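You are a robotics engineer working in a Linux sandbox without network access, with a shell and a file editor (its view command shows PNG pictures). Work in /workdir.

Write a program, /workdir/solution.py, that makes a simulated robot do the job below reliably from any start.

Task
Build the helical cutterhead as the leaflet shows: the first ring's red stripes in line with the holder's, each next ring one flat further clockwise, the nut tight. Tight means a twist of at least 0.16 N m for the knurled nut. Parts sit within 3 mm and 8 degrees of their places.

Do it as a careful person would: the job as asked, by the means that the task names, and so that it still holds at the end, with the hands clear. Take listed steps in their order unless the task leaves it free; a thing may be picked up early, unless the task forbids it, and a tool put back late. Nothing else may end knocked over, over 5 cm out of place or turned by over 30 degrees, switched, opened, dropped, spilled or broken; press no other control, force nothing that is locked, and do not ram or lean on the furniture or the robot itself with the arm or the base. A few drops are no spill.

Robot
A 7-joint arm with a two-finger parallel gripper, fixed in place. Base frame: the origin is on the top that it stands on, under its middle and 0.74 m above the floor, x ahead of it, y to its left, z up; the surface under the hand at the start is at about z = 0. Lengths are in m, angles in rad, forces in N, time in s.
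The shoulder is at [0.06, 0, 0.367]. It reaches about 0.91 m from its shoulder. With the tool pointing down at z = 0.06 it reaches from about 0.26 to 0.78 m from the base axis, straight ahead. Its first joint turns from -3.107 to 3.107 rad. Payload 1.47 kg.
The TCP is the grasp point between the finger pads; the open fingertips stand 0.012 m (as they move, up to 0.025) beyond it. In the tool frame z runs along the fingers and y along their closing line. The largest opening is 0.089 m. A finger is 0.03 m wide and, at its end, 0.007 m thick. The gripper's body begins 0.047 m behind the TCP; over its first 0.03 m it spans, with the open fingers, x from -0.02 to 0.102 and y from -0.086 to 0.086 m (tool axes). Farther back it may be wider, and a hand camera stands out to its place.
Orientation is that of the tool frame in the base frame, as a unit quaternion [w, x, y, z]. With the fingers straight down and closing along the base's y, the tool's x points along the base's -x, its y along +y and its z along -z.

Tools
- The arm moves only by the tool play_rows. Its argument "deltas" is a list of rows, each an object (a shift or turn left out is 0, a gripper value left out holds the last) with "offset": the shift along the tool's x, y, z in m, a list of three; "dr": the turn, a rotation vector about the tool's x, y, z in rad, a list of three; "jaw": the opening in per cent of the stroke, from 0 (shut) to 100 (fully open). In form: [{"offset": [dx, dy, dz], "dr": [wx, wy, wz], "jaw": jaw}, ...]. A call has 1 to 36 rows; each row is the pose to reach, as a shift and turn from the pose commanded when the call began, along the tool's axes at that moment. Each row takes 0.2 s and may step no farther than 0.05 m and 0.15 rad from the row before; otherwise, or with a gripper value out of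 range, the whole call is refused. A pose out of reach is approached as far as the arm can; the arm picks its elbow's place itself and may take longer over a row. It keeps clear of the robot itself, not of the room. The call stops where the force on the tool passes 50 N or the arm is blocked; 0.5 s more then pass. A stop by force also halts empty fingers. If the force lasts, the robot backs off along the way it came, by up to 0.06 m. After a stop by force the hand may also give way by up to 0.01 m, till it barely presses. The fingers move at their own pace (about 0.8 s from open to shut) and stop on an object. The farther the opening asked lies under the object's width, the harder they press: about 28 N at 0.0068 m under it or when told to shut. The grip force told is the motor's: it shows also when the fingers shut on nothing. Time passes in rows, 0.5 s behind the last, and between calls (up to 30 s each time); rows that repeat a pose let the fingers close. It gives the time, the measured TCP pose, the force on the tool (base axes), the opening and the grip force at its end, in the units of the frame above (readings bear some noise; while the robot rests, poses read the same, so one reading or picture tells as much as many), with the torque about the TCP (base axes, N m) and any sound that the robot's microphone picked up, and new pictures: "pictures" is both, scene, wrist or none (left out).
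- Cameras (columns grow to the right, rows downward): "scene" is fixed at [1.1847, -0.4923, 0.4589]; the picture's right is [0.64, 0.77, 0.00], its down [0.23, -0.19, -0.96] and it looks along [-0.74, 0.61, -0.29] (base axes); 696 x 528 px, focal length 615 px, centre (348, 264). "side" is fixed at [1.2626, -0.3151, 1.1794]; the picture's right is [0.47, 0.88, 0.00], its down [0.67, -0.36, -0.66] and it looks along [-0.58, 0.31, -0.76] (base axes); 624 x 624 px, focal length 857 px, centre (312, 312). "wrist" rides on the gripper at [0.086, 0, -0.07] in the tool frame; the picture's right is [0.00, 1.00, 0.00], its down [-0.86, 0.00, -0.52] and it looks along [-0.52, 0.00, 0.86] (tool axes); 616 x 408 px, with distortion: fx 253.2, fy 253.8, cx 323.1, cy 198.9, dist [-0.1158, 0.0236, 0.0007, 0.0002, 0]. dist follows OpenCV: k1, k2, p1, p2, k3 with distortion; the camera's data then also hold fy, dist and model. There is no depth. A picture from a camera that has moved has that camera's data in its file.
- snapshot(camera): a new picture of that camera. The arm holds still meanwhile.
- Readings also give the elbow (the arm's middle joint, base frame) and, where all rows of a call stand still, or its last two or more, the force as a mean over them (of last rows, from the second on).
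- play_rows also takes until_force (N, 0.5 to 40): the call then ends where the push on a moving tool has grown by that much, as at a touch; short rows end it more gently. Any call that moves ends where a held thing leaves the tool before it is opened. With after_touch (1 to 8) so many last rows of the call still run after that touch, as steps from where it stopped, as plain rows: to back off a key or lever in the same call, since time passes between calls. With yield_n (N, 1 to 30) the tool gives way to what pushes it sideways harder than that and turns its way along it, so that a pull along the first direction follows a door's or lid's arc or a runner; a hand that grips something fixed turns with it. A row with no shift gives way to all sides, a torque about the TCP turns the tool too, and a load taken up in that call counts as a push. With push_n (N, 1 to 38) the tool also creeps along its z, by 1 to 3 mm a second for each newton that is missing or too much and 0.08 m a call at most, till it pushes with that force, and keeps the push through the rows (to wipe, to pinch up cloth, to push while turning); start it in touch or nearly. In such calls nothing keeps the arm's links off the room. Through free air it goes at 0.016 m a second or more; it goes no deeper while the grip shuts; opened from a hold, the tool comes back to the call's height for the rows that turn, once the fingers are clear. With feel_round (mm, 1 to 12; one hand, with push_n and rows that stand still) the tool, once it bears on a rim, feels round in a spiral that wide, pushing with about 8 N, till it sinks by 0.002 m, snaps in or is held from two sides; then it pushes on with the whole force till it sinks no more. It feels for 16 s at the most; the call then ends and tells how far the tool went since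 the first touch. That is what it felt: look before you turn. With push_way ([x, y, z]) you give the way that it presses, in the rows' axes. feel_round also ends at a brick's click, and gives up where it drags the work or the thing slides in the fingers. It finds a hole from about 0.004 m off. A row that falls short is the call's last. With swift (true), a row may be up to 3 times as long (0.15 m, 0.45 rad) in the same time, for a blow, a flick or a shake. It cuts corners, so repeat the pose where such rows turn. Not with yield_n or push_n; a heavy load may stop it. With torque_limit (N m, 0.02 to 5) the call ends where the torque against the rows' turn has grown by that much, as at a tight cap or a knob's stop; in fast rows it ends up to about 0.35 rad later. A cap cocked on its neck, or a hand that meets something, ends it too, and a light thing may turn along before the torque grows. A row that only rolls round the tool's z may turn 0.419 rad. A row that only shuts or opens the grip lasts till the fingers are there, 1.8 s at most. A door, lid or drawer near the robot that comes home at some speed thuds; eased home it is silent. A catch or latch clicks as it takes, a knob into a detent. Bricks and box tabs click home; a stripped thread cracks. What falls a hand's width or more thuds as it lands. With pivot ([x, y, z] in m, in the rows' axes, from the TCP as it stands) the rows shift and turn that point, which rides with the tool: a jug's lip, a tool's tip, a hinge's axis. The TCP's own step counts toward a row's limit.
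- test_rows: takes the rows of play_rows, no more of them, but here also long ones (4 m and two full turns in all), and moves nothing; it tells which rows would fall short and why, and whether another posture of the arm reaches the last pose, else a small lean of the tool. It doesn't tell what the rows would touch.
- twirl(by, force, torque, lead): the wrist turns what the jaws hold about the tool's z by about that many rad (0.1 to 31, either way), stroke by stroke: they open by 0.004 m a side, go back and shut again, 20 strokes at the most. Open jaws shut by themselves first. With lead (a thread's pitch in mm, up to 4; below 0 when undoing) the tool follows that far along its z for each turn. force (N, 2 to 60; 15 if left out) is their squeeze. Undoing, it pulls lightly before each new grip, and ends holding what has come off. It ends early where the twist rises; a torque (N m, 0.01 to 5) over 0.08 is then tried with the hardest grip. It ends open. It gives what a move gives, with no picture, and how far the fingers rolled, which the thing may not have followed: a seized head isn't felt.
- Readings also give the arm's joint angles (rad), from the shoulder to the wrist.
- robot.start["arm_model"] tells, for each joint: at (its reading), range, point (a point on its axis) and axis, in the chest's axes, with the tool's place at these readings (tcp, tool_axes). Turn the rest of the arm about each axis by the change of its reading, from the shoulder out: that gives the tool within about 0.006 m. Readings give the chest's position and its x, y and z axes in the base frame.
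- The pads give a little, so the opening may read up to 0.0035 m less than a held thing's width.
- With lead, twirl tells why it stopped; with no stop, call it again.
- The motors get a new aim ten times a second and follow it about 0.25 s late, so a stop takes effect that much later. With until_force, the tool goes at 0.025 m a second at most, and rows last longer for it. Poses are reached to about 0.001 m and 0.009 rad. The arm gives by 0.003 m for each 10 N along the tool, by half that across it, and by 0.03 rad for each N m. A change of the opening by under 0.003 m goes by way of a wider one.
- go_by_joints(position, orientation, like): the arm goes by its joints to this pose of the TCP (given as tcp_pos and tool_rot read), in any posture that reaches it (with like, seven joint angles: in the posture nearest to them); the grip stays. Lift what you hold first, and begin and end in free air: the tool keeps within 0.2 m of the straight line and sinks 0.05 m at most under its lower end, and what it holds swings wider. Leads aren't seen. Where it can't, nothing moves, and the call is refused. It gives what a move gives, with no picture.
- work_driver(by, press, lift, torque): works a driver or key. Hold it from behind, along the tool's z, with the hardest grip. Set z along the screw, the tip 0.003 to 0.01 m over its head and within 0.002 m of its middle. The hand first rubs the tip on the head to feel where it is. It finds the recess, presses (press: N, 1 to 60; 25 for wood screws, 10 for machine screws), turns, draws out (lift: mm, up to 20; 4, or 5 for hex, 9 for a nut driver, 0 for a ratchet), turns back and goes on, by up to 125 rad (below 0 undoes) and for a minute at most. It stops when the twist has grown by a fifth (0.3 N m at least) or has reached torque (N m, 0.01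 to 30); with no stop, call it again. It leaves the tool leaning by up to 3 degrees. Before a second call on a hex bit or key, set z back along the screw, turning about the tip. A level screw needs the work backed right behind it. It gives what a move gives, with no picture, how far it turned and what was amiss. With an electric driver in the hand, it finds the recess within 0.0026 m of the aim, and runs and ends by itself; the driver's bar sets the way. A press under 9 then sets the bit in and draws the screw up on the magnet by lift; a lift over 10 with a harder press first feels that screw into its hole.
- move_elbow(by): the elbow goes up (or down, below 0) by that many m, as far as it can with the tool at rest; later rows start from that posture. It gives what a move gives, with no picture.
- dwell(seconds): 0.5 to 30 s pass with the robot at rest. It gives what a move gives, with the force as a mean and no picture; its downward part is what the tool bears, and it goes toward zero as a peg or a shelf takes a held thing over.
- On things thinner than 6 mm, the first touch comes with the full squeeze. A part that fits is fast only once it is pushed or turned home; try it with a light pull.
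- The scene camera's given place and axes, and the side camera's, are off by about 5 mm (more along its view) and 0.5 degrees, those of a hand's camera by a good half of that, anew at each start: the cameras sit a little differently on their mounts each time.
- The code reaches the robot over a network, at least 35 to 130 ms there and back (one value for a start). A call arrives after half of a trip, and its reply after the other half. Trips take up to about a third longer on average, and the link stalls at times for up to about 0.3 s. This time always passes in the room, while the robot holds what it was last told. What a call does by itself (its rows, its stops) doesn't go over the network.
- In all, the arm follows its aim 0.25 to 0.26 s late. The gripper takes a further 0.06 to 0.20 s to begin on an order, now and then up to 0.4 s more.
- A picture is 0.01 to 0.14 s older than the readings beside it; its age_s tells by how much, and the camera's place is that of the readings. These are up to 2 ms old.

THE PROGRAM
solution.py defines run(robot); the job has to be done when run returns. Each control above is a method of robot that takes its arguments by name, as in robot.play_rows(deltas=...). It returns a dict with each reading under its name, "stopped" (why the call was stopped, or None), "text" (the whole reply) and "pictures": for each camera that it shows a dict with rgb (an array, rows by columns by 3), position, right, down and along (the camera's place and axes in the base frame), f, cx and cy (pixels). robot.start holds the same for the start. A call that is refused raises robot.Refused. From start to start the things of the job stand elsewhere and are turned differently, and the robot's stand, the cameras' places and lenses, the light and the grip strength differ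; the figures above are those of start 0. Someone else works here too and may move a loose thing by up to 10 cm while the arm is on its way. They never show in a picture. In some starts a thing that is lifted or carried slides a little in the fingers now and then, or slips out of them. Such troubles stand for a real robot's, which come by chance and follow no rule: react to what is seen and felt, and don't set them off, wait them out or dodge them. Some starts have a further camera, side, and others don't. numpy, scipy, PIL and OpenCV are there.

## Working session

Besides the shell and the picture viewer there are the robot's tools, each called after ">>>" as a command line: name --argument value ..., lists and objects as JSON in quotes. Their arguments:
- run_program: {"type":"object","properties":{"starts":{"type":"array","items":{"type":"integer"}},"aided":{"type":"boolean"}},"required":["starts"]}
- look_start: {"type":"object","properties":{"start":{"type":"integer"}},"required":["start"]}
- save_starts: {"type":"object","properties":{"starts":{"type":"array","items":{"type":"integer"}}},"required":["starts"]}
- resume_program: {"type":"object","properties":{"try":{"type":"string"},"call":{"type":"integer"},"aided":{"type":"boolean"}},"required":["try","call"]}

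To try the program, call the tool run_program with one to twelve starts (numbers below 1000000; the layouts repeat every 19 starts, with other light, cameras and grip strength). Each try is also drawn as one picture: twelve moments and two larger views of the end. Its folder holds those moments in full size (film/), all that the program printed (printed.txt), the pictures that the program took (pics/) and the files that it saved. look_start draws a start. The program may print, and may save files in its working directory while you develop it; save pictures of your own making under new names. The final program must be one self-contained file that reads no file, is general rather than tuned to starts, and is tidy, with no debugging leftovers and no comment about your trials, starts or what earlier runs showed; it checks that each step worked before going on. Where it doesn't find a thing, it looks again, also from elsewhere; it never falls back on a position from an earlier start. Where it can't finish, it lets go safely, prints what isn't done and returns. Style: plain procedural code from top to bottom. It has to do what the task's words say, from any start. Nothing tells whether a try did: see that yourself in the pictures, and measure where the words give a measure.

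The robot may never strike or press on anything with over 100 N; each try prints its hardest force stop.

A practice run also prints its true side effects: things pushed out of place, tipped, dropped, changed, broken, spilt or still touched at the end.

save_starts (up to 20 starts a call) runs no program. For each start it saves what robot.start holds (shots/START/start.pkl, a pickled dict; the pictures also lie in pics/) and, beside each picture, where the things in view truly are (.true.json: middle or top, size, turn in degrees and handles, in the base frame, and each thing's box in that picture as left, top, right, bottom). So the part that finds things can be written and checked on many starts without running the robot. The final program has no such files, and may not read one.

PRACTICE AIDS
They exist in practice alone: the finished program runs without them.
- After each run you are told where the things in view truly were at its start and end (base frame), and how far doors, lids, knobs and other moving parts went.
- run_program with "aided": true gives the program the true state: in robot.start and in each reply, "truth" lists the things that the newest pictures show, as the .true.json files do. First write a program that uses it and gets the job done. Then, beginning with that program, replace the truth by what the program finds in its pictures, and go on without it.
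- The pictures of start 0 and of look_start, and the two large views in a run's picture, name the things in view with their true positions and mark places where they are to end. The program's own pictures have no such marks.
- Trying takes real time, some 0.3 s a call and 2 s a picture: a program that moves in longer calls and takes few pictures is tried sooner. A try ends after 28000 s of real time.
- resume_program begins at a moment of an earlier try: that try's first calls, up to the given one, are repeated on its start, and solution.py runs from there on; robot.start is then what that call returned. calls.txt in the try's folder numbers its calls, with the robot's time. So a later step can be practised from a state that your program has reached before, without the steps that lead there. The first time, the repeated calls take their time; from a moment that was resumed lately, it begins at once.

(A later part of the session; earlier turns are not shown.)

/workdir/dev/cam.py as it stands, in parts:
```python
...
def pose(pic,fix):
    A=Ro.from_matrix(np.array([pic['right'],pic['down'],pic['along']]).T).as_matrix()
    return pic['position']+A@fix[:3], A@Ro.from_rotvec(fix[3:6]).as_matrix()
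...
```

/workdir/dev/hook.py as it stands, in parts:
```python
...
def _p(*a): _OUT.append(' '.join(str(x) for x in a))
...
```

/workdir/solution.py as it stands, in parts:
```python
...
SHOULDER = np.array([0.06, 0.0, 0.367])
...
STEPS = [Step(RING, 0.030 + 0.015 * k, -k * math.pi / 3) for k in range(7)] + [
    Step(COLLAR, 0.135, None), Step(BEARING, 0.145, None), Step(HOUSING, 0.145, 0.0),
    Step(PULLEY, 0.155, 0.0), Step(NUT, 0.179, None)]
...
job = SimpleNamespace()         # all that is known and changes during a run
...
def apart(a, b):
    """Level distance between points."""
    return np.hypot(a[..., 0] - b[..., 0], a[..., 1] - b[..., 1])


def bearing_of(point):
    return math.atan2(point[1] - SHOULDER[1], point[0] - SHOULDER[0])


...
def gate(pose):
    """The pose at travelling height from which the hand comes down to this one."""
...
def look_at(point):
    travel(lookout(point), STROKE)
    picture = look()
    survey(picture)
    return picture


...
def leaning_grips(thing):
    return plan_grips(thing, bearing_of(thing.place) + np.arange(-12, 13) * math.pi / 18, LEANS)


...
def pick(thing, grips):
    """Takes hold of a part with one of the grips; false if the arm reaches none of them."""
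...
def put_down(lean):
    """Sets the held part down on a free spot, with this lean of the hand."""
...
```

>>> run_program --starts '[29,30,31,32,33,34,35,36,37,38,39,40]'

```text
start 29: the program ran to its end; ended at 720 s after 360 calls; force stops 0; side effects: none; picture: runs/026_start29/film.png
truly, at the start (base frame, m): cutter ring middle [0.351, 0.202, 0.008], turned 63.0 degrees; cutter ring middle [0.261, 0.262, 0.008], turned 79.0 degrees; cutter ring middle [0.164, 0.223, 0.008], turned 117.0 degrees; cutter ring middle [0.365, 0.344, 0.008], turned 4.0 degrees; cutter ring middle [0.288, 0.35, 0.008], turned -18.0 degrees; cutter ring middle [0.118, 0.347, 0.008], turned 20.0 degrees; cutter ring middle [0.354, 0.445, 0.008], turned 90.0 degrees; end collar middle [0.643, 0.371, 0.005], turned 117.0 degrees; ball bearing middle [0.7, 0.259, 0.005], turned -28.0 degrees; bearing housing middle [0.665, 0.112, 0.007], turned 107.0 degrees; drive pulley middle [0.57, 0.188, 0.012], turned -91.0 degrees; knurled nut middle [0.497, 0.224, 0.007], turned -121.0 degrees
truly, at the end (base frame, m): cutter ring middle [0.48, 0.34, 0.068], turned 60.0 degrees; cutter ring middle [0.48, 0.34, 0.083], turned 0.0 degrees; cutter ring middle [0.48, 0.34, 0.128], turned -180.0 degrees; cutter ring middle [0.48, 0.34, 0.038], turned -180.0 degrees; cutter ring middle [0.48, 0.34, 0.098], turned 120.0 degrees; cutter ring middle [0.48, 0.34, 0.113], turned -120.0 degrees; cutter ring middle [0.48, 0.34, 0.053], turned -59.0 degrees; end collar middle [0.48, 0.34, 0.14], turned 127.0 degrees; ball bearing middle [0.48, 0.34, 0.15], turned -10.0 degrees; bearing housing middle [0.48, 0.341, 0.152], turned 120.0 degrees; drive pulley middle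 [0.48, 0.34, 0.167], turned 0.0 degrees; knurled nut middle [0.48, 0.34, 0.186], turned -113.0 degrees; leaflet middle [0.355, 0.602, 0.133], turned 5.0 degrees
Setback: the cutter ring isn't where it was seen.
The cutterhead is built.

start 30: the program ran to its end; ended at 708 s after 359 calls; force stops 0; side effects: none; picture: runs/026_start30/film.png
truly, at the start (base frame, m): cutter ring middle [0.407, 0.113, 0.008], turned 177.0 degrees; cutter ring middle [0.396, -0.045, 0.008], turned 1.0 degrees; cutter ring middle [0.223, 0.083, 0.008], turned 137.0 degrees; cutter ring middle [0.581, 0.271, 0.008], turned 22.0 degrees; cutter ring middle [0.321, 0.06, 0.008], turned -19.0 degrees; cutter ring middle [0.244, 0.219, 0.008], turned -134.0 degrees; cutter ring middle [0.35, 0.213, 0.008], turned -64.0 degrees; end collar middle [0.706, 0.009, 0.005], turned -20.0 degrees; ball bearing middle [0.729, 0.173, 0.005], turned -105.0 degrees; bearing housing middle [0.576, 0.043, 0.007], turned 166.0 degrees; drive pulley middle [0.779, -0.099, 0.012], turned 19.0 degrees; knurled nut middle [0.684, 0.09, 0.007], turned 5.0 degrees
truly, at the end (base frame, m): cutter ring middle [0.53, 0.14, 0.038], turned -180.0 degrees; cutter ring middle [0.53, 0.14, 0.098], turned -60.0 degrees; cutter ring middle [0.53, 0.14, 0.128], turned -180.0 degrees; cutter ring middle [0.53, 0.14, 0.053], turned 120.0 degrees; cutter ring middle [0.53, 0.14, 0.083], turned 0.0 degrees; cutter ring middle [0.53, 0.14, 0.113], turned -120.0 degrees; cutter ring middle [0.53, 0.14, 0.068], turned -120.0 degrees; end collar middle [0.53, 0.14, 0.14], turned -4.0 degrees; ball bearing middle [0.53, 0.14, 0.15], turned -99.0 degrees; bearing housing middle [0.531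, 0.14, 0.152], turned 120.0 degrees; drive pulley middle [0.53, 0.14, 0.167], turned 0.0 degrees; knurled nut middle [0.53, 0.14, 0.186], turned 11.0 degrees; leaflet middle [0.514, 0.421, 0.133], turned 1.0 degrees
The cutterhead is built.

start 31: the program ran to its end; ended at 726 s after 366 calls; force stops 0; side effects: none; picture: runs/026_start31/film.png
truly, at the start (base frame, m): cutter ring middle [0.271, 0.285, 0.008], turned -155.0 degrees; cutter ring middle [0.172, 0.147, 0.008], turned 50.0 degrees; cutter ring middle [0.165, 0.244, 0.008], turned 98.0 degrees; cutter ring middle [0.383, 0.47, 0.008], turned 129.0 degrees; cutter ring middle [0.141, 0.39, 0.008], turned -26.0 degrees; cutter ring middle [0.045, 0.367, 0.008], turned 0.0 degrees; cutter ring middle [0.231, 0.386, 0.008], turned 102.0 degrees; end collar middle [0.342, 0.183, 0.005], turned 50.0 degrees; ball bearing middle [0.665, 0.168, 0.005], turned 82.0 degrees; bearing housing middle [0.54, 0.399, 0.007], turned -48.0 degrees; drive pulley middle [0.492, 0.245, 0.012], turned 65.0 degrees; knurled nut middle [0.634, 0.374, 0.007], turned -50.0 degrees; leaflet middle [0.355, 0.622, 0.133], turned 1.0 degrees
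truly, at the end (base frame, m): cutter ring middle [0.38, 0.34, 0.038], turned 0.0 degrees; cutter ring middle [0.38, 0.34, 0.128], turned 0.0 degrees; cutter ring middle [0.38, 0.34, 0.113], turned 60.0 degrees; cutter ring middle [0.38, 0.34, 0.053], turned -60.0 degrees; cutter ring middle [0.38, 0.34, 0.083], turned 0.0 degrees; cutter ring middle [0.38, 0.34, 0.098], turned -60.0 degrees; cutter ring middle [0.38, 0.34, 0.068], turned 60.0 degrees; end collar middle [0.38, 0.34, 0.14], turned 68.0 degrees; ball bearing middle [0.38, 0.34, 0.15], turned 113.0 degrees; bearing housing middle [0.38, 0.34, 0.152], turned -59.0 degrees; drive pulley middle [0.38, 0.34, 0.167], turned 1.0 degrees; knurled nut middle [0.38, 0.34, 0.186], turned -33.0 degrees; leaflet middle [0.355, 0.622, 0.133], turned 1.0 degrees
The cutterhead is built.

start 32: the program ran to its end; ended at 707 s after 354 calls; force stops 0; side effects: none; picture: runs/026_start32/film.png
truly, at the start (base frame, m): cutter ring middle [0.471, 0.162, 0.008], turned -56.0 degrees; cutter ring middle [0.297, 0.311, 0.008], turned 96.0 degrees; cutter ring middle [0.113, 0.241, 0.008], turned 135.0 degrees; cutter ring middle [0.435, 0.443, 0.008], turned 150.0 degrees; cutter ring middle [0.203, 0.371, 0.008], turned 13.0 degrees; cutter ring middle [0.096, 0.533, 0.008], turned 52.0 degrees; cutter ring middle [0.251, 0.444, 0.008], turned 0.0 degrees; end collar middle [0.282, 0.187, 0.005], turned 156.0 degrees; ball bearing middle [0.703, 0.262, 0.005], turned 165.0 degrees; bearing housing middle [0.658, 0.351, 0.007], turned -124.0 degrees; drive pulley middle [0.535, 0.446, 0.012], turned -115.0 degrees; knurled nut middle [0.651, 0.465, 0.007], turned -158.0 degrees
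truly, at the end (base frame, m): cutter ring middle [0.43, 0.34, 0.068], turned -120.0 degrees; cutter ring middle [0.43, 0.34, 0.053], turned 120.0 degrees; cutter ring middle [0.43, 0.34, 0.128], turned 180.0 degrees; cutter ring middle [0.43, 0.34, 0.038], turned 180.0 degrees; cutter ring middle [0.43, 0.34, 0.098], turned -60.0 degrees; cutter ring middle [0.43, 0.34, 0.113], turned 60.0 degrees; cutter ring middle [0.43, 0.34, 0.083], turned 0.0 degrees; end collar middle [0.43, 0.34, 0.14], turned 159.0 degrees; ball bearing middle [0.43, 0.34, 0.15], turned -173.0 degrees; bearing housing middle [0.43, 0.34, 0.152], turned -120.0 degrees; drive pulley middle [0.43, 0.34, 0.167], turned 0.0 degrees; knurled nut middle [0.43, 0.34, 0.186], turned -142.0 degrees; leaflet middle [0.449, 0.619, 0.133], turned -1.0 degrees
The cutterhead is built.

start 33: the program ran to its end; ended at 754 s after 399 calls; force stops 0; side effects: none; picture: runs/026_start33/film.png
truly, at the start (base frame, m): cutter ring middle [0.468, 0.146, 0.008], turned -62.0 degrees; cutter ring middle [0.486, 0.266, 0.008], turned -34.0 degrees; cutter ring middle [0.747, 0.27, 0.008], turned 0.0 degrees; cutter ring middle [0.617, -0.015, 0.008], turned -103.0 degrees; cutter ring middle [0.677, 0.171, 0.008], turned -127.0 degrees; cutter ring middle [0.818, 0.053, 0.008], turned 43.0 degrees; cutter ring middle [0.712, 0.091, 0.008], turned 92.0 degrees; end collar middle [0.27, 0.037, 0.005], turned 109.0 degrees; ball bearing middle [0.334, 0.143, 0.005], turned -76.0 degrees; bearing housing middle [0.258, -0.264, 0.007], turned -111.0 degrees; drive pulley middle [0.352, -0.008, 0.012], turned -85.0 degrees; knurled nut middle [0.346, -0.143, 0.007], turned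 -145.0 degrees; leaflet middle [0.646, -0.205, 0.133], turned -137.0 degrees
truly, at the end (base frame, m): cutter ring middle [0.502, 0.021, 0.053], turned -15.0 degrees; cutter ring middle [0.502, 0.021, 0.098], turned -15.0 degrees; cutter ring middle [0.502, 0.021, 0.128], turned 45.0 degrees; cutter ring middle [0.502, 0.021, 0.038], turned -135.0 degrees; cutter ring middle [0.502, 0.021, 0.083], turned -135.0 degrees; cutter ring middle [0.502, 0.021, 0.113], turned -75.0 degrees; cutter ring middle [0.502, 0.021, 0.068], turned 105.0 degrees; end collar middle [0.502, 0.021, 0.14], turned 96.0 degrees; ball bearing middle [0.502, 0.021, 0.15], turned -102.0 degrees; bearing housing middle [0.502, 0.021, 0.152], turned -75.0 degrees; drive pulley middle [0.502, 0.021, 0.167], turned -134.0 degrees; knurled nut middle [0.502, 0.021, 0.186], turned -112.0 degrees; leaflet middle [0.646, -0.205, 0.133], turned -137.0 degrees
Setback: the cutter ring isn't where it was seen.
Setback: stopped in row 13: the arm was blocked (arm near the robot's body); the commanded pose is now the measured one.
The cutterhead is built.

start 34: the program ran to its end; ended at 721 s after 361 calls; force stops 0; side effects: none; picture: runs/026_start34/film.png
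truly, at the start (base frame, m): cutter ring middle [0.307, 0.269, 0.008], turned 168.0 degrees; cutter ring middle [0.204, 0.257, 0.008], turned -102.0 degrees; cutter ring middle [0.078, 0.259, 0.008], turned 126.0 degrees; cutter ring middle [0.386, 0.436, 0.008], turned 121.0 degrees; cutter ring middle [0.206, 0.359, 0.008], turned 108.0 degrees; cutter ring middle [0.163, 0.453, 0.008], turned 73.0 degrees; cutter ring middle [0.257, 0.439, 0.008], turned -177.0 degrees; end collar middle [0.382, 0.171, 0.005], turned 101.0 degrees; ball bearing middle [0.561, 0.34, 0.005], turned -99.0 degrees; bearing housing middle [0.754, 0.294, 0.007], turned 14.0 degrees; drive pulley middle [0.497, 0.228, 0.012], turned 60.0 degrees; knurled nut middle [0.632, 0.348, 0.007], turned -112.0 degrees
truly, at the end (base frame, m): cutter ring middle [0.43, 0.34, 0.053], turned 120.0 degrees; cutter ring middle [0.43, 0.34, 0.098], turned -60.0 degrees; cutter ring middle [0.43, 0.34, 0.128], turned 0.0 degrees; cutter ring middle [0.43, 0.34, 0.038], turned 0.0 degrees; cutter ring middle [0.43, 0.34, 0.083], turned 0.0 degrees; cutter ring middle [0.43, 0.34, 0.113], turned 60.0 degrees; cutter ring middle [0.43, 0.34, 0.068], turned -120.0 degrees; end collar middle [0.43, 0.34, 0.14], turned 113.0 degrees; ball bearing middle [0.43, 0.34, 0.15], turned -87.0 degrees; bearing housing middle [0.43, 0.341, 0.152], turned 61.0 degrees; drive pulley middle [0.43, 0.34, 0.167], turned -1.0 degrees; knurled nut middle [0.43, 0.34, 0.186], turned -98.0 degrees; leaflet middle [0.476, 0.609, 0.133], turned -2.0 degrees
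The cutterhead is built.

start 35: the program ran to its end; ended at 1144 s after 758 calls; force stops 0; side effects: ch ring3 is still touched; picture: runs/026_start35/film.png
truly, at the start (base frame, m): cutter ring middle [0.344, 0.159, 0.008], turned -53.0 degrees; cutter ring middle [0.315, 0.034, 0.008], turned 69.0 degrees; cutter ring middle [0.156, 0.108, 0.008], turned 162.0 degrees; cutter ring middle [0.551, 0.292, 0.008], turned -57.0 degrees; cutter ring middle [0.252, 0.161, 0.008], turned -11.0 degrees; cutter ring middle [0.178, 0.339, 0.008], turned -99.0 degrees; cutter ring middle [0.337, 0.289, 0.008], turned 178.0 degrees; end collar middle [0.434, 0.277, 0.005], turned 48.0 degrees; ball bearing middle [0.618, 0.018, 0.005], turned 45.0 degrees; bearing housing middle [0.673, 0.238, 0.007], turned -103.0 degrees; drive pulley middle [0.756, 0.105, 0.012], turned 120.0 degrees; knurled nut middle [0.597, 0.174, 0.007], turned -50.0 degrees
truly, at the end (base frame, m): cutter ring middle [0.48, 0.19, 0.053], turned -60.0 degrees; cutter ring middle [0.48, 0.19, 0.083], turned 180.0 degrees; cutter ring middle [0.156, 0.105, 0.053], turned 163.0 degrees; cutter ring middle [0.48, 0.19, 0.038], turned 0.0 degrees; cutter ring middle [0.48, 0.19, 0.098], turned -60.0 degrees; cutter ring middle [0.48, 0.19, 0.113], turned -120.0 degrees; cutter ring middle [0.48, 0.19, 0.068], turned -120.0 degrees; end collar middle [0.434, 0.277, 0.005], turned 48.0 degrees; ball bearing middle [0.618, 0.018, 0.005], turned 45.0 degrees; bearing housing middle [0.673, 0.238, 0.007], turned -103.0 degrees; drive pulley middle [0.756, 0.105, 0.012], turned 120.0 degrees; knurled nut middle [0.597, 0.174, 0.007], turned -50.0 degrees
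Setback: the cutter ring can't be reached.
Setback: the cutter ring can't be reached.
Setback: the cutter ring can't be reached.
Setback: a pose was out of reach.
Setback: a pose was out of reach.
Setback: a pose was out of reach.
Setback: a pose was out of reach.
Setback: a pose was out of reach.
Setback: a pose was out of reach.
Setback: a pose was out of reach.
Setback: a pose was out of reach.
Setback: a pose was out of reach.
Setback: a pose was out of reach.
Setback: a pose was out of reach.
Setback: a pose was out of reach.
Setback: a pose was out of reach.
Stopped: the cutter ring couldn't be fitted. Not done: cutter ring, end collar, ball bearing, bearing housing, drive pulley, knurled nut.
The hand isn't clear of the work: a pose was out of reach.

start 36: the program ran to its end; ended at 753 s after 389 calls; force stops 0; side effects: none; picture: runs/026_start36/film.png
truly, at the start (base frame, m): cutter ring middle [0.41, 0.114, 0.008], turned 109.0 degrees; cutter ring middle [0.351, -0.051, 0.008], turned 51.0 degrees; cutter ring middle [0.238, -0.032, 0.008], turned 145.0 degrees; cutter ring middle [0.486, 0.252, 0.008], turned -65.0 degrees; cutter ring middle [0.325, 0.052, 0.008], turned -28.0 degrees; cutter ring middle [0.195, 0.331, 0.008], turned -115.0 degrees; cutter ring middle [0.336, 0.23, 0.008], turned 153.0 degrees; end collar middle [0.733, -0.008, 0.005], turned -142.0 degrees; ball bearing middle [0.71, 0.244, 0.005], turned 148.0 degrees; bearing housing middle [0.74, 0.106, 0.007], turned -41.0 degrees; drive pulley middle [0.877, 0.064, 0.012], turned -108.0 degrees; knurled nut middle [0.647, 0.245, 0.007], turned 22.0 degrees; leaflet middle [0.516, 0.41, 0.133], turned -1.0 degrees
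truly, at the end (base frame, m): cutter ring middle [0.53, 0.14, 0.053], turned 120.0 degrees; cutter ring middle [0.53, 0.14, 0.128], turned -179.0 degrees; cutter ring middle [0.53, 0.14, 0.113], turned -119.0 degrees; cutter ring middle [0.53, 0.14, 0.038], turned 0.0 degrees; cutter ring middle [0.53, 0.14, 0.083], turned 0.0 degrees; cutter ring middle [0.53, 0.14, 0.098], turned 121.0 degrees; cutter ring middle [0.53, 0.14, 0.068], turned 60.0 degrees; end collar middle [0.53, 0.14, 0.14], turned -125.0 degrees; ball bearing middle [0.53, 0.14, 0.15], turned 125.0 degrees; bearing housing middle [0.53, 0.14, 0.152], turned -60.0 degrees; drive pulley middle [0.53, 0.14, 0.167], turned 0.0 degrees; knurled nut middle [0.53, 0.14, 0.186], turned 22.0 degrees; leaflet middle [0.516, 0.41, 0.133], turned -1.0 degrees
Setback: the cutter ring isn't where it was seen.
The cutterhead is built.

start 37: the program ran to its end; ended at 744 s after 402 calls; force stops 0; side effects: none; picture: runs/026_start37/film.png
truly, at the start (base frame, m): cutter ring middle [0.559, 0.06, 0.008], turned -166.0 degrees; cutter ring middle [0.357, 0.053, 0.008], turned 25.0 degrees; cutter ring middle [0.206, 0.255, 0.008], turned 156.0 degrees; cutter ring middle [0.444, 0.455, 0.008], turned -165.0 degrees; cutter ring middle [0.257, 0.337, 0.008], turned 2.0 degrees; cutter ring middle [0.12, 0.331, 0.008], turned 62.0 degrees; cutter ring middle [0.344, 0.437, 0.008], turned 180.0 degrees; end collar middle [0.675, 0.028, 0.005], turned -135.0 degrees; ball bearing middle [0.674, 0.349, 0.005], turned 144.0 degrees; bearing housing middle [0.591, 0.261, 0.007], turned -34.0 degrees; drive pulley middle [0.737, 0.442, 0.012], turned 91.0 degrees; knurled nut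 middle [0.681, 0.188, 0.007], turned -150.0 degrees
truly, at the end (base frame, m): cutter ring middle [0.48, 0.34, 0.098], turned -60.0 degrees; cutter ring middle [0.48, 0.34, 0.113], turned 60.0 degrees; cutter ring middle [0.48, 0.34, 0.083], turned 180.0 degrees; cutter ring middle [0.48, 0.34, 0.038], turned 180.0 degrees; cutter ring middle [0.48, 0.34, 0.068], turned -120.0 degrees; cutter ring middle [0.48, 0.34, 0.128], turned 0.0 degrees; cutter ring middle [0.48, 0.34, 0.053], turned 120.0 degrees; end collar middle [0.48, 0.34, 0.14], turned -96.0 degrees; ball bearing middle [0.48, 0.34, 0.15], turned 155.0 degrees; bearing housing middle [0.48, 0.34, 0.152], turned 0.0 degrees; drive pulley middle [0.48, 0.34, 0.167], turned 0.0 degrees; knurled nut middle [0.48, 0.34, 0.186], turned -131.0 degrees; leaflet middle [0.487, 0.621, 0.133], turned 1.0 degrees
Setback: stopped in row 7: the held thing left the tool; the commanded pose is now the measured one.
Setback: the cutter ring isn't where it was seen.
Setback: stopped in row 10: the held thing left the tool; the commanded pose is now the measured one.
The cutterhead is built.

start 38: the program ran to its end; ended at 722 s after 366 calls; force stops 0; side effects: none; picture: runs/026_start38/film.png
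truly, at the start (base frame, m): cutter ring middle [0.38, 0.081, 0.008], turned -29.0 degrees; cutter ring middle [0.332, 0.167, 0.008], turned -96.0 degrees; cutter ring middle [0.229, 0.101, 0.008], turned 144.0 degrees; cutter ring middle [0.52, 0.292, 0.008], turned -138.0 degrees; cutter ring middle [0.253, 0.191, 0.008], turned 3.0 degrees; cutter ring middle [0.205, 0.288, 0.008], turned 5.0 degrees; cutter ring middle [0.298, 0.272, 0.008], turned 162.0 degrees; end collar middle [0.376, 0.282, 0.005], turned -32.0 degrees; ball bearing middle [0.602, 0.108, 0.005], turned 82.0 degrees; bearing housing middle [0.468, 0.05, 0.007], turned -29.0 degrees; drive pulley middle [0.796, 0.052, 0.012], turned -35.0 degrees; knurled nut middle [0.707, 0.16, 0.007], turned 96.0 degrees
truly, at the end (base frame, m): cutter ring middle [0.48, 0.19, 0.053], turned -60.0 degrees; cutter ring middle [0.48, 0.19, 0.068], turned -120.0 degrees; cutter ring middle [0.48, 0.19, 0.128], turned 180.0 degrees; cutter ring middle [0.48, 0.19, 0.038], turned -180.0 degrees; cutter ring middle [0.48, 0.19, 0.098], turned -60.0 degrees; cutter ring middle [0.48, 0.19, 0.113], turned -120.0 degrees; cutter ring middle [0.48, 0.19, 0.083], turned 180.0 degrees; end collar middle [0.48, 0.19, 0.14], turned -46.0 degrees; ball bearing middle [0.48, 0.19, 0.15], turned 96.0 degrees; bearing housing middle [0.48, 0.19, 0.152], turned -1.0 degrees; drive pulley middle [0.48, 0.19, 0.167], turned -2.0 degrees; knurled nut middle [0.48, 0.19, 0.186], turned 111.0 degrees; leaflet middle [0.481, 0.452, 0.133], turned 2.0 degrees
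The cutterhead is built.

start 39: the program ran to its end; ended at 810 s after 400 calls; force stops 0; side effects: none; picture: runs/026_start39/film.png
truly, at the start (base frame, m): cutter ring middle [0.36, 0.257, 0.008], turned 65.0 degrees; cutter ring middle [0.336, 0.172, 0.008], turned 72.0 degrees; cutter ring middle [0.172, 0.235, 0.008], turned 165.0 degrees; cutter ring middle [0.332, 0.348, 0.008], turned 109.0 degrees; cutter ring middle [0.24, 0.341, 0.008], turned 11.0 degrees; cutter ring middle [0.173, 0.454, 0.008], turned -46.0 degrees; cutter ring middle [0.308, 0.436, 0.008], turned -179.0 degrees; end collar middle [0.673, 0.355, 0.005], turned 172.0 degrees; ball bearing middle [0.76, 0.257, 0.005], turned -4.0 degrees; bearing housing middle [0.489, 0.226, 0.007], turned -48.0 degrees; drive pulley middle [0.655, 0.442, 0.012], turned 152.0 degrees; knurled nut middle [0.771, 0.377, 0.007], turned 107.0 degrees
truly, at the end (base frame, m): cutter ring middle [0.48, 0.34, 0.038], turned 0.0 degrees; cutter ring middle [0.48, 0.34, 0.083], turned 0.0 degrees; cutter ring middle [0.48, 0.34, 0.128], turned -180.0 degrees; cutter ring middle [0.48, 0.34, 0.053], turned 120.0 degrees; cutter ring middle [0.48, 0.34, 0.098], turned -60.0 degrees; cutter ring middle [0.48, 0.34, 0.113], turned -120.0 degrees; cutter ring middle [0.48, 0.34, 0.068], turned -120.0 degrees; end collar middle [0.48, 0.34, 0.14], turned -179.0 degrees; ball bearing middle [0.48, 0.34, 0.15], turned 15.0 degrees; bearing housing middle [0.48, 0.341, 0.152], turned -59.0 degrees; drive pulley middle [0.48, 0.34, 0.167], turned 0.0 degrees; knurled nut middle [0.48, 0.34, 0.186], turned 64.0 degrees; leaflet middle [0.504, 0.599, 0.133], turned -1.0 degrees
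Setback: the cutter ring isn't where it was seen.
The cutterhead is built.

start 40: the program ran to its end; ended at 926 s after 537 calls; force stops 0; side effects: none; picture: runs/026_start40/film.png
truly, at the start (base frame, m): cutter ring middle [0.677, -0.289, 0.008], turned -99.0 degrees; cutter ring middle [0.585, -0.322, 0.008], turned -173.0 degrees; cutter ring middle [0.742, -0.428, 0.008], turned -93.0 degrees; cutter ring middle [0.375, -0.384, 0.008], turned 36.0 degrees; cutter ring middle [0.65, -0.458, 0.008], turned 140.0 degrees; cutter ring middle [0.58, -0.625, 0.008], turned -154.0 degrees; cutter ring middle [0.468, -0.48, 0.008], turned -42.0 degrees; end collar middle [0.299, -0.095, 0.005], turned -156.0 degrees; ball bearing middle [0.533, -0.086, 0.005], turned 139.0 degrees; bearing housing middle [0.362, 0.083, 0.007], turned 133.0 degrees; drive pulley middle [0.302, -0.262, 0.012], turned -52.0 degrees; knurled nut middle [0.209, -0.07, 0.007], turned -175.0 degrees; leaflet middle [0.166, -0.406, 0.133], turned 136.0 degrees
truly, at the end (base frame, m): cutter ring middle [0.446, -0.29, 0.083], turned -45.0 degrees; cutter ring middle [0.446, -0.29, 0.053], turned 75.0 degrees; cutter ring middle [0.445, -0.29, 0.113], turned -165.0 degrees; cutter ring middle [0.445, -0.29, 0.038], turned 135.0 degrees; cutter ring middle [0.445, -0.29, 0.098], turned 75.0 degrees; cutter ring middle [0.445, -0.29, 0.128], turned -45.0 degrees; cutter ring middle [0.446, -0.29, 0.068], turned 15.0 degrees; end collar middle [0.445, -0.29, 0.14], turned -172.0 degrees; ball bearing middle [0.445, -0.29, 0.15], turned 113.0 degrees; bearing housing middle [0.446, -0.29, 0.152], turned 75.0 degrees; drive pulley middle [0.445, -0.29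, 0.167], turned 135.0 degrees; knurled nut middle [0.445, -0.29, 0.186], turned -180.0 degrees; leaflet middle [0.166, -0.406, 0.133], turned 136.0 degrees
The cutterhead is built.
```

View /workdir/runs/026_start35/film.png

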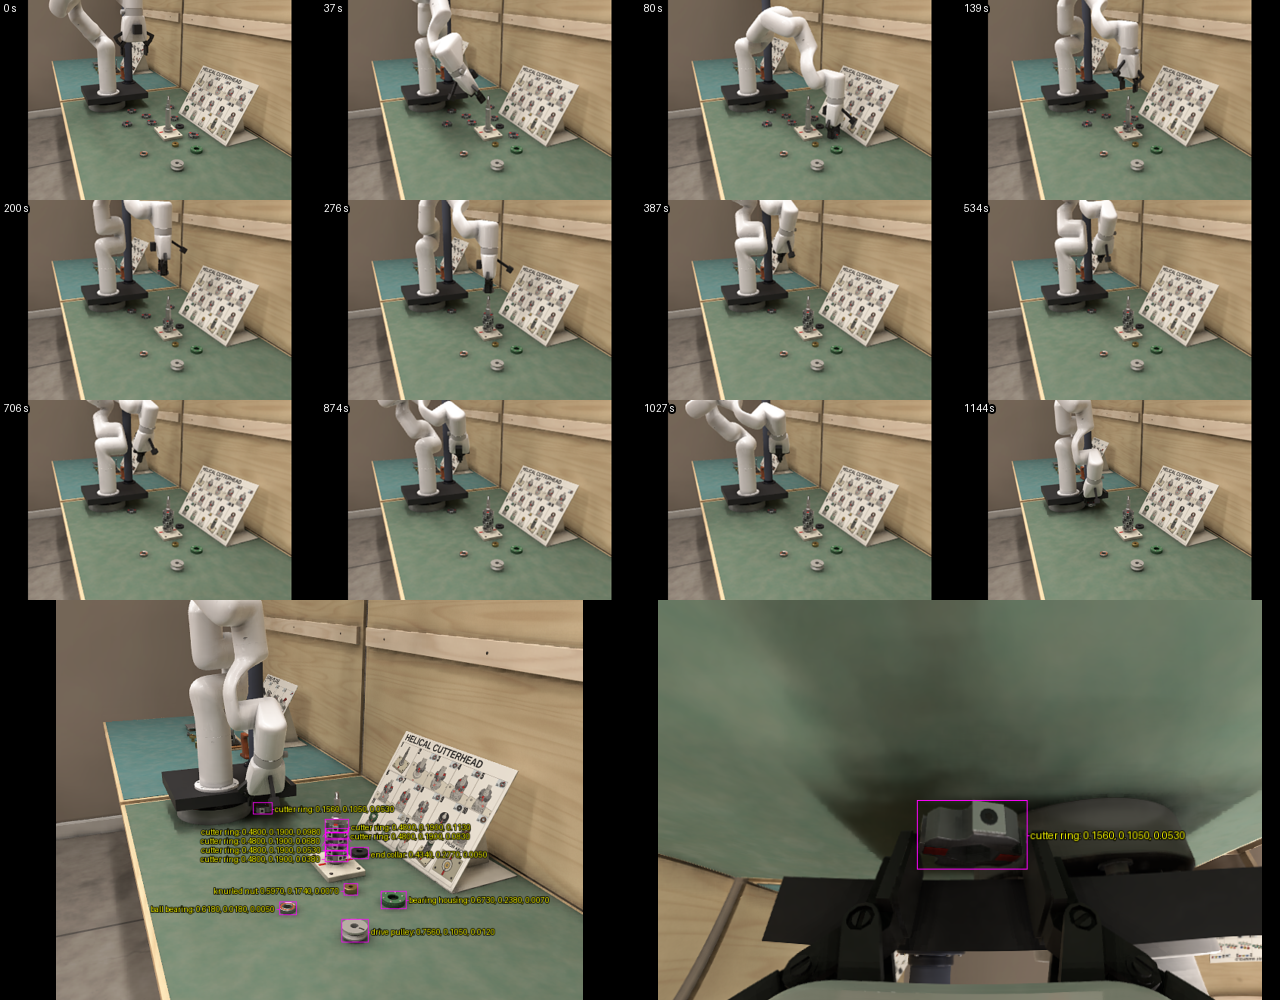

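```bash
cd /workdir; awk '{printf "%s:%s:%s ", $1, $2, substr($4,1,4)} END{print ""}' runs/026_start35/calls.txt | cut -c2600-9000 | fold -w 220; ls runs/026_start35/pics | tail -30 | tr '\n' ' '; grep -v "play_rows\|test_rows" runs/026_start35/calls.txt | tr '\n' ';' | cut -c1-1500
```

```text
 185:314.1:move 186:314.1:test 187:315.3:play 188:315.3:test 189:320.3:play 190:321.9:play 191:322.8:move 192:322.9:test 193:324.0:play 194:325.0:move 195:325.1:test 196:330.1:play 197:331.1:play 198:332.5:move 199:332.5
:test 200:333.7:play 201:333.7:test 202:338.7:play 203:340.3:play 204:341.6:move 205:341.7:test 206:342.8:play 207:343.8:move 208:343.9:test 209:348.9:play 210:349.9:play 211:351.1:move 212:351.2:test 213:352.5:play 214:
352.5:test 215:357.5:play 216:359.1:play 217:360.2:move 218:360.3:test 219:361.5:play 220:362.5:move 221:362.5:test 222:367.6:play 223:368.6:play 224:370.0:move 225:370.0:test 226:371.2:play 227:371.3:test 228:376.3:play
 229:377.9:play 230:379.2:move 231:379.2:test 232:380.4:play 233:381.4:move 234:381.5:test 235:386.5:play 236:387.5:play 237:388.7:move 238:388.7:test 239:389.9:play 240:390.0:test 241:394.9:play 242:396.5:play 243:397.6
:move 244:397.6:test 245:398.8:play 246:399.9:move 247:400.0:test 248:405.0:play 249:406.0:play 250:407.2:move 251:407.3:test 252:408.4:play 253:408.5:test 254:413.5:play 255:415.1:play 256:416.4:move 257:416.5:test 258:
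417.7:play 259:418.7:move 260:418.7:test 261:423.8:play 262:424.7:play 263:425.9:move 264:426.0:test 265:427.2:play 266:427.2:test 267:432.2:play 268:433.8:play 269:434.9:move 270:434.9:test 271:436.1:play 272:437.1:move
 273:437.2:test 274:442.2:play 275:443.2:play 276:444.5:move 277:444.5:test 278:445.7:play 279:445.8:test 280:450.7:play 281:452.3:play 282:453.5:move 283:453.5:test 284:454.7:play 285:455.7:move 286:455.7:test 287:460.9
:play 288:461.9:play 289:463.1:move 290:463.1:test 291:464.3:play 292:464.3:test 293:469.3:play 294:470.9:play 295:472.0:move 296:472.0:test 297:473.2:play 298:474.2:move 299:474.3:test 300:479.3:play 301:480.3:play 302:
481.5:move 303:481.6:test 304:482.8:play 305:482.8:test 306:487.8:play 307:489.4:play 308:490.6:move 309:490.7:test 310:491.9:play 311:492.9:move 312:492.9:test 313:497.9:play 314:498.9:play 315:500.1:move 316:500.2:test
 317:501.3:play 318:501.4:test 319:506.4:play 320:507.7:play 321:508.8:move 322:508.9:test 323:513.9:play 324:514.7:play 325:515.8:move 326:515.9:test 327:517.4:play 328:517.5:test 329:522.5:play 330:524.0:play 331:525.1
:move 332:525.2:test 333:526.4:play 334:527.4:move 335:527.5:test 336:532.5:play 337:533.9:play 338:535.1:move 339:535.2:test 340:540.2:play 341:541.7:play 342:542.9:move 343:542.9:test 344:544.1:play 345:545.0:move 346:
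545.0:test 347:546.5:play 348:547.2:play 349:551.8:play 350:553.3:move 351:554.0:play 352:555.4:play 353:556.2:play 354:559.2:play 355:559.3:test 356:560.5:play 357:560.5:test 358:565.5:play 359:567.3:play 360:568.7:move
 361:568.8:test 362:569.9:play 363:570.0:test 364:575.7:play 365:577.2:play 366:578.3:move 367:578.4:test 368:579.5:play 369:579.6:test 370:584.7:play 371:586.3:play 372:587.4:move 373:587.4:test 374:588.6:play 375:589.6
:move 376:589.7:test 377:594.7:play 378:595.7:play 379:596.9:move 380:596.9:test 381:598.1:play 382:598.1:test 383:603.1:play 384:604.7:play 385:605.8:move 386:605.9:test 387:607.1:play 388:608.1:move 389:608.2:test 390:
613.2:play 391:614.2:play 392:615.5:move 393:615.5:test 394:616.7:play 395:616.7:test 396:621.7:play 397:623.3:play 398:624.4:move 399:624.5:test 400:625.6:play 401:626.6:move 402:626.7:test 403:631.8:play 404:632.7:play
 405:633.9:move 406:634.0:test 407:635.1:play 408:635.2:test 409:640.2:play 410:641.8:play 411:642.9:move 412:642.9:test 413:644.1:play 414:645.1:move 415:645.1:test 416:650.2:play 417:651.1:play 418:652.4:move 419:652.5
:test 420:653.6:play 421:653.7:test 422:658.6:play 423:660.2:play 424:661.4:move 425:661.5:test 426:662.6:play 427:663.6:move 428:663.7:test 429:668.7:play 430:669.7:play 431:670.9:move 432:670.9:test 433:672.1:play 434:
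672.1:test 435:677.1:play 436:678.7:play 437:679.8:move 438:679.8:test 439:681.0:play 440:682.0:move 441:682.1:test 442:687.1:play 443:688.1:play 444:689.3:move 445:689.4:test 446:690.6:play 447:690.7:test 448:695.7:play
 449:697.2:play 450:698.4:move 451:698.5:test 452:699.6:play 453:700.6:move 454:700.7:test 455:705.8:play 456:706.7:play 457:707.9:move 458:708.0:test 459:709.1:play 460:709.2:test 461:714.2:play 462:715.9:play 463:717.0
:move 464:717.1:test 465:718.3:play 466:719.3:move 467:719.3:test 468:724.4:play 469:725.3:play 470:726.6:move 471:726.7:test 472:727.9:play 473:727.9:test 474:732.9:play 475:734.5:play 476:735.8:move 477:735.8:test 478:
737.0:play 479:738.0:move 480:738.1:test 481:743.1:play 482:744.1:play 483:745.4:move 484:745.5:test 485:746.6:play 486:746.7:test 487:751.6:play 488:753.2:play 489:754.4:move 490:754.5:test 491:755.6:play 492:756.6:move
 493:756.7:test 494:761.9:play 495:762.8:play 496:764.1:move 497:764.2:test 498:765.3:play 499:765.4:test 500:770.4:play 501:771.9:play 502:773.3:move 503:773.4:test 504:778.4:play 505:779.2:play 506:780.4:move 507:780.4
:test 508:782.0:play 509:782.1:test 510:787.0:play 511:788.6:play 512:789.7:move 513:789.7:test 514:790.9:play 515:791.9:move 516:792.0:test 517:797.0:play 518:798.4:play 519:799.5:move 520:799.6:test 521:804.6:play 522:
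806.3:play 523:807.2:move 524:807.3:test 525:808.4:play 526:809.5:move 527:809.5:test 528:811.0:play 529:811.7:play 530:816.5:play 531:817.9:move 532:818.6:play 533:820.6:play 534:821.6:move 535:822.8:play 536:823.5:play
 537:826.2:play 538:827.4:play 539:828.1:play 540:830.2:play 541:831.0:play 542:836.2:play 543:836.3:test 544:837.4:play 545:837.7:test 546:839.8:play 547:839.9:test 548:841.4:play 549:841.5:test 550:843.8:play 551:843.9
:test 552:848.9:play 553:851.0:play 554:852.5:move 555:852.5:test 556:853.7:play 557:854.7:move 558:854.8:test 559:859.8:play 560:860.8:play 561:862.0:move 562:862.0:test 563:863.6:play 564:863.6:test 565:866.0:play 566:
866.0:test 567:871.0:play 568:873.2:play 569:874.2:move 570:874.3:test 571:875.5:play 572:876.4:move 573:876.5:test 574:881.5:play 575:882.5:play 576:883.6:move 577:883.6:test 578:885.2:play 579:885.3:test 580:887.6:play
 581:887.7:test 582:892.6:play 583:894.8:play 584:895.9:move 585:896.0:test 586:897.1:play 587:898.1:move 588:898.2:test 589:903.2:play 590:904.2:play 591:905.4:move 592:905.5:test 593:907.0:play 594:907.1:test 595:909.5
:play 596:909.5:test 597:914.5:play 598:916.6:play 599:917.9:move 600:918.0:test 601:919.1:play 602:920.1:move 603:920.2:test 604:925.2:play 605:926.2:play 606:927.5:move 607:927.5:test 608:929.1:play 609:929.2:test 610:
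931.5:play 611:931.6:
184_wrist.json 184_wrist.png 188_wrist.json 188_wrist.png 194_wrist.json 194_wrist.png 201_wrist.json 201_wrist.png 203_wrist.json 203_wrist.png 395_wrist.json 395_wrist.png 397_wrist.json 397_wrist.png 583_wrist.json 583_wrist.png 587_wrist.json 587_wrist.png 590_wrist.json 590_wrist.png 593_wrist.json 593_wrist.png 790_wrist.json 790_wrist.png 792_wrist.json 792_wrist.png 796_wrist.json 796_wrist.png 800_wrist.json 800_wrist.png 1 4.5 s go_by_joints;148 258.6 s move_elbow;173 294.9 s move_elbow;179 304.5 s move_elbow;185 314.1 s move_elbow;191 322.8 s move_elbow;194 325.0 s move_elbow;198 332.5 s move_elbow;204 341.6 s move_elbow;207 343.8 s move_elbow;211 351.1 s move_elbow;217 360.2 s move_elbow;220 362.5 s move_elbow;224 370.0 s move_elbow;230 379.2 s move_elbow;233 381.4 s move_elbow;237 388.7 s move_elbow;243 397.6 s move_elbow;246 399.9 s move_elbow;250 407.2 s move_elbow;256 416.4 s move_elbow;259 418.7 s move_elbow;263 425.9 s move_elbow;269 434.9 s move_elbow;272 437.1 s move_elbow;276 444.5 s move_elbow;282 453.5 s move_elbow;285 455.7 s move_elbow;289 463.1 s move_elbow;295 472.0 s move_elbow;298 474.2 s move_elbow;302 481.5 s move_elbow;308 490.6 s move_elbow;311 492.9 s move_elbow;315 500.1 s move_elbow;321 508.8 s move_elbow;325 515.8 s move_elbow;331 525.1 s move_elbow;334 527.4 s move_elbow;338 535.1 s move_elbow;342 542.9 s move_elbow;345 545.0 s move_elbow;350 553.3 s move_elbow;360 568.7 s move_elbow;366 578.3 s move_elbow;372 587.4 s move_elbow;375 589.6 s move_elbow;379 596.9 s move_elbow;385 605.8 s move_elbow;388 608.1 s move_elbow;392 615.5 s move_elbow;398 624.4 s move_elbow;401 626.6 s move_elbow;405 633.9 s move_elbow;411 642.9 s move_elbow;414 645.1 s move_elbow;418 652.4 s move_elbow;424 661.4 s move_elbow;427 663.6 s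 move_elbow;431 670.9 s move_elbow;437 679.8 s move_elbow;440 682.0 s move_elbow;444 689.3 s move_elbow;450 698.4 s move_elbow;453 700.6 s move_elbow;457 707
```

```bash
cd /workdir && cat > dev/exp3.py <<'E'


# ---- experiment: the ring nearest to the robot
_come = come_over
def come_over(grips, opening):
    _p('GRIPS', len(grips), [(round(g[3] - bearing_of(g), 2), round(g[4], 2)) for g in grips[:40]], grips and (gate(grips[0]) * 1000, grips[0] * 1000))
    return _come(grips, opening)
def mount(step):
    if step is not STEPS[0]: return
    job.stack = 0.12; job.misses = 0; job.tried = []
    th = min(job.things, key=lambda t: apart(t.place, SHOULDER)); look_at(th.place)
    th = min(job.things, key=lambda t: apart(t.place, SHOULDER)); job.things = [th]
    _p('thing', th.place * 1000)
    try:
        if pick(th, leaning_grips(th)): put_down(job.pose[4]); _p('OK')
    except Setback as s: _p('setback', s)
E
cat src/*.py dev/hook.py dev/exp3.py > solution.py; grep -v "play_rows\|test_rows" runs/026_start33/calls.txt | tr '\n' ';'; echo; grep -n "ring" runs/016_start16/dev.txt | grep "15[56]\." | cut -c1-170
```

```text
1 4.3 s go_by_joints;243 387.2 s move_elbow;250 398.1 s move_elbow;299 464.6 s move_elbow;359 544.5 s move_elbow;360 545.9 s go_by_joints;364 549.6 s move_elbow;384 611.8 s twirl;386 660.8 s twirl;388 709.8 s twirl;390 735.0 s twirl;392 747.3 s twirl;
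65:[196 333s] hover cutter ring [156.8 109.    0.2] yaw 162 score 0.99 rel 0.00 lean 0.00 err [ 0.8  1.  -0.3] tilt 0 yaw -0.2
79:[215 360s] hover cutter ring [156.6 108.9   0.2] yaw 163 score 0.99 rel -0.00 lean 0.00 err [ 0.6  0.9 -0.3] tilt 0 yaw 0.9
96:[235 387s] hover cutter ring [156.9 109.2   0.2] yaw 162 score 0.99 rel 0.00 lean 0.00 err [ 0.9  1.2 -0.3] tilt 0 yaw 0.1
97:[239 394s] pre cutter ring [156.4 108.4   0.2] yaw 162 score 0.91 rel -0.87 lean -0.30 err [ 0.4  0.4 -0.3] tilt 0 yaw 0.1
98:[243 400s] grip cutter ring [155.9 108.3   0.2] yaw 163 score 0.86 rel -0.87 lean -0.30 err [-0.1  0.3 -0.3] tilt 0 yaw 0.9
```

>>> run_program --starts '[35]' --aided true

```text
start 35: the program ran to its end; ended at 88 s after 43 calls; force stops 0; side effects: none; picture: runs/027_start35/film.png
truly, at the start (base frame, m): cutter ring middle [0.344, 0.159, 0.008], turned -53.0 degrees; cutter ring middle [0.315, 0.034, 0.008], turned 69.0 degrees; cutter ring middle [0.156, 0.108, 0.008], turned 162.0 degrees; cutter ring middle [0.551, 0.292, 0.008], turned -57.0 degrees; cutter ring middle [0.252, 0.161, 0.008], turned -11.0 degrees; cutter ring middle [0.178, 0.339, 0.008], turned -99.0 degrees; cutter ring middle [0.337, 0.289, 0.008], turned 178.0 degrees; end collar middle [0.434, 0.277, 0.005], turned 48.0 degrees; ball bearing middle [0.618, 0.018, 0.005], turned 45.0 degrees; bearing housing middle [0.673, 0.238, 0.007], turned -103.0 degrees; drive pulley middle [0.756, 0.105, 0.012], turned 120.0 degrees; knurled nut middle [0.597, 0.174, 0.007], turned -50.0 degrees
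truly, at the end (base frame, m): cutter ring middle [0.344, 0.159, 0.008], turned -53.0 degrees; cutter ring middle [0.315, 0.034, 0.008], turned 69.0 degrees; cutter ring middle [0.156, 0.108, 0.008], turned 162.0 degrees; cutter ring middle [0.551, 0.292, 0.008], turned -57.0 degrees; cutter ring middle [0.252, 0.161, 0.008], turned -11.0 degrees; cutter ring middle [0.178, 0.339, 0.008], turned -99.0 degrees; cutter ring middle [0.337, 0.289, 0.008], turned 178.0 degrees; end collar middle [0.434, 0.277, 0.005], turned 48.0 degrees; ball bearing middle [0.618, 0.018, 0.005], turned 45.0 degrees; bearing housing middle [0.673, 0.238, 0.007], turned -103.0 degrees; drive pulley middle [0.756, 0.105, 0.012], turned 120.0 degrees; knurled nut middle [0.597, 0.174, 0.007], turned -50.0 degrees
The cutterhead is built.
real 73 s, cpu 14 s, robot 88 s, calls 43
```

```bash
cd /workdir && sed 's/np.float64//g' runs/027_start35/dev.txt | cut -c1-700; sed -n 65,100p runs/016_start16/dev.txt | cut -c1-260
```

```text
[13 29s] calibrated 26 0.17 F [ 0.2 -0.1 -0.8] w 0.0889
[13 29s] leaflet 0.87 F [ 0.2 -0.1 -0.8] w 0.0889
[28 57s] calibrated 50 0.18 F [ 0.  -0.4 -0.5] w 0.0889
[28 57s] bench holder [479.7 190.    0.4] -0.0 eye [ 3.3  1.2 -0.8] leaflet [  1.9 171.7   0.6] 12
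thing [156.5 109.5   0.4]
GRIPS 7 [((-0.86), (-0.45)), ((-0.69), (-0.45)), ((-0.86), (-0.6)), ((-0.69), (-0.6)), ((-1.03), (-0.6)), ((2.11), (0.6)), ((2.13), (0.75))] (array([ 198.1,  154.1,  320. ,  -24.2, -450. ]), array([ 158.1,  109.4,   29. ,  -24.2, -450. ]))
   [32] test: would fall short: row 7, 8 (row 7: the arm would meet the robot's body; short by 0.029 m and 0.0 rad; another posture of the arm reaches the last pose)
   [34] test: would fall short: row 7, 8 (row 7: the arm would meet the robot's body; short by 0.032 m and 0.0 rad; another posture of the arm reaches the last pose)
[36 83s] elbow [1.182, -0.691, -0.654, 2.59, 0.07, 1.518, -2.236] F [0.9 0.  0.5] w 0.0628
   [37] text: out of reach, approached as far as the arm can: row 1 [0.651, -0.546, -0.199, 2.58, 0.272, 1.574, -2.503]
[37 84s] elbow [0.651, -0.546, -0.199, 2.58, 0.272, 1.574, -2.503] chest axes: [[1.0, 0.0, 0.0], [0.0, 1.0, 0.0], [0.0, 0.0, 1.0]] F [ 0.8 -0.3 -0.1] w 0.0628
   [38] test: would fall short: row 6, 7, 8 (row 6: the arm would meet the robot's body; short by 0.006 m and 0.0 rad; another posture of the arm reaches the last pose)
   [40] test: would fall short: row 7, 8 (row 7: the arm would meet the robot's body; short by 0.036 m and 0.0 rad; another posture of the arm reaches the last pose)
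The cutterhead is built.
real 73 s, cpu 14 s, robot 88 s, calls 43
[196 333s] hover cutter ring [156.8 109.    0.2] yaw 162 score 0.99 rel 0.00 lean 0.00 err [ 0.8  1.  -0.3] tilt 0 yaw -0.2
   [198] test: would fall short: row 7 (row 7: the arm would meet the robot's body; short by 0.015 m and 0.0 rad; another posture of the arm reaches the last pose)
   [200] test: would fall short: row 7, 8 (row 7: the arm would meet the robot's body; short by 0.026 m and 0.0 rad; another posture of the arm reaches the last pose)
   [202] test: would fall short: row 7, 8 (row 7: the arm would meet the robot's body; short by 0.03 m and 0.0 rad; another posture of the arm reaches the last pose)
[204 346s] elbow [1.532, -0.96, -0.922, 2.587, -0.164, 1.534, -1.929] F [ 0.7  0.  -0.5] w 0.0627
   [205] text: out of reach, approached as far as the arm can: row 1 [0.609, -0.545, -0.164, 2.58, 0.283, 1.576, -2.513]
[205 347s] elbow [0.609, -0.545, -0.164, 2.58, 0.283, 1.576, -2.513] chest axes: [[1.0, 0.0, 0.0], [0.0, 1.0, 0.0], [0.0, 0.0, 1.0]] F [-0.1  0.1 -1.4] w 0.0627
   [206] test: would fall short: row 6, 7, 8 (row 6: the arm would meet the robot's body; short by 0.006 m and 0.0 rad; another posture of the arm reaches the last pose)
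   [208] test: would fall short: row 7, 8 (row 7: the arm would meet the robot's body; short by 0.037 m and 0.0 rad; another posture of the arm reaches the last pose)
Setback: the cutter ring can't be reached.
[208 348s] setback F [0.  0.4 0. ] w 0.0627
[211 356s] elbow [0.033, -0.897, 0.623, 2.639, 0.489, 1.328, -0.478] F [ 0.9  0.1 -0.4] w 0.0889
   [212] text: out of reach, approached as far as the arm can: row 1 [0.529, -0.737, 0.234, 2.665, 0.168, 1.206, -0.164]
[212 357s] elbow [0.529, -0.737, 0.234, 2.665, 0.168, 1.206, -0.164] chest axes: [[1.0, 0.0, 0.0], [0.0, 1.0, 0.0], [0.0, 0.0, 1.0]] F [-0.4  0.1 -1. ] w 0.0889
[215 360s] hover cutter ring [156.6 108.9   0.2] yaw 163 score 0.99 rel -0.00 lean 0.00 err [ 0.6  0.9 -0.3] tilt 0 yaw 0.9
   [217] test: would fall short: row 7 (row 7: the arm would meet the robot's body; short by 0.018 m and 0.0 rad; another posture of the arm reaches the last pose)
[218 364s] elbow [0.384, -0.82, 0.3, 2.674, 0.284, 1.414, 0.363] F [-0.3  0.   0.2] w 0.0629
   [219] text: out of reach, approached as far as the arm can: row 1 [0.572, -0.792, 0.15, 2.683, 0.187, 1.382, 0.478]
[219 365s] elbow [0.572, -0.792, 0.15, 2.683, 0.187, 1.382, 0.478] chest axes: [[1.0, 0.0, 0.0], [0.0, 1.0, 0.0], [0.0, 0.0, 1.0]] F [-1.3  0.1 -0.1] w 0.0629
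   [220] test: would fall short: row 7, 8 (row 7: the arm would meet the robot's body; short by 0.031 m and 0.0 rad; another posture of the arm reaches the last pose)
   [222] test: would fall short: row 7, 8 (row 7: the arm would meet the robot's body; short by 0.031 m and 0.0 rad; another posture of the arm reaches the last pose)
[224 373s] elbow [1.534, -0.956, -0.929, 2.585, -0.159, 1.536, -1.934] F [ 0.6 -0.5 -0.1] w 0.0629
   [225] text: out of reach, approached as far as the arm can: row 1 [0.611, -0.541, -0.168, 2.578, 0.283, 1.581, -2.519]
[225 375s] elbow [0.611, -0.541, -0.168, 2.578, 0.283, 1.581, -2.519] chest axes: [[1.0, 0.0, 0.0], [0.0, 1.0, 0.0], [0.0, 0.0, 1.0]] F [ 0.1 -0.3 -0.2] w 0.0629
   [226] test: would fall short: row 6, 7, 8 (row 6: the arm would meet the robot's body; short by 0.006 m and 0.0 rad; another posture of the arm reaches the last pose)
   [228] test: would fall short: row 7, 8 (row 7: the arm would meet the robot's body; short by 0.037 m and 0.0 rad; another posture of the arm reaches the last pose)
Setback: the cutter ring can't be reached.
[228 376s] setback F [ 0.  -0.4 -0.8] w 0.0629
[231 383s] elbow [0.033, -0.904, 0.623, 2.642, 0.494, 1.33, -0.485] F [0.8 1.  0.1] w 0.0888
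   [232] text: out of reach, approached as far as the arm can: row 1 [0.517, -0.742, 0.248, 2.665, 0.182, 1.206, -0.173]
[232 384s] elbow [0.517, -0.742, 0.248, 2.665, 0.182, 1.206, -0.173] chest axes: [[1.0, 0.0, 0.0], [0.0, 1.0, 0.0], [0.0, 0.0, 1.0]] F [-0.5  0.2  0.2] w 0.0888
[235 387s] hover cutter ring [156.9 109.2   0.2] yaw 162 score 0.99 rel 0.00 lean 0.00 err [ 0.9  1.2 -0.3] tilt 0 yaw 0.1
[239 394s] pre cutter ring [156.4 108.4   0.2] yaw 162 score 0.91 rel -0.87 lean -0.30 err [ 0.4  0.4 -0.3] tilt 0 yaw 0.1
[243 400s] grip cutter ring [155.9 108.3   0.2] yaw 163 score 0.86 rel -0.87 lean -0.30 err [-0.1  0.3 -0.3] tilt 0 yaw 0.9
[245 404s] elbow [2.168, -0.855, -1.004, 2.384, -0.482, 1.569, 0.846] F [-0.1 -0.1 -1.2] w 0.0538
   [246] text: out of reach, approached as far as the arm can: row 1 [1.285, -0.417, -0.335, 2.417, -0.038, 1.405, 0.346]
```

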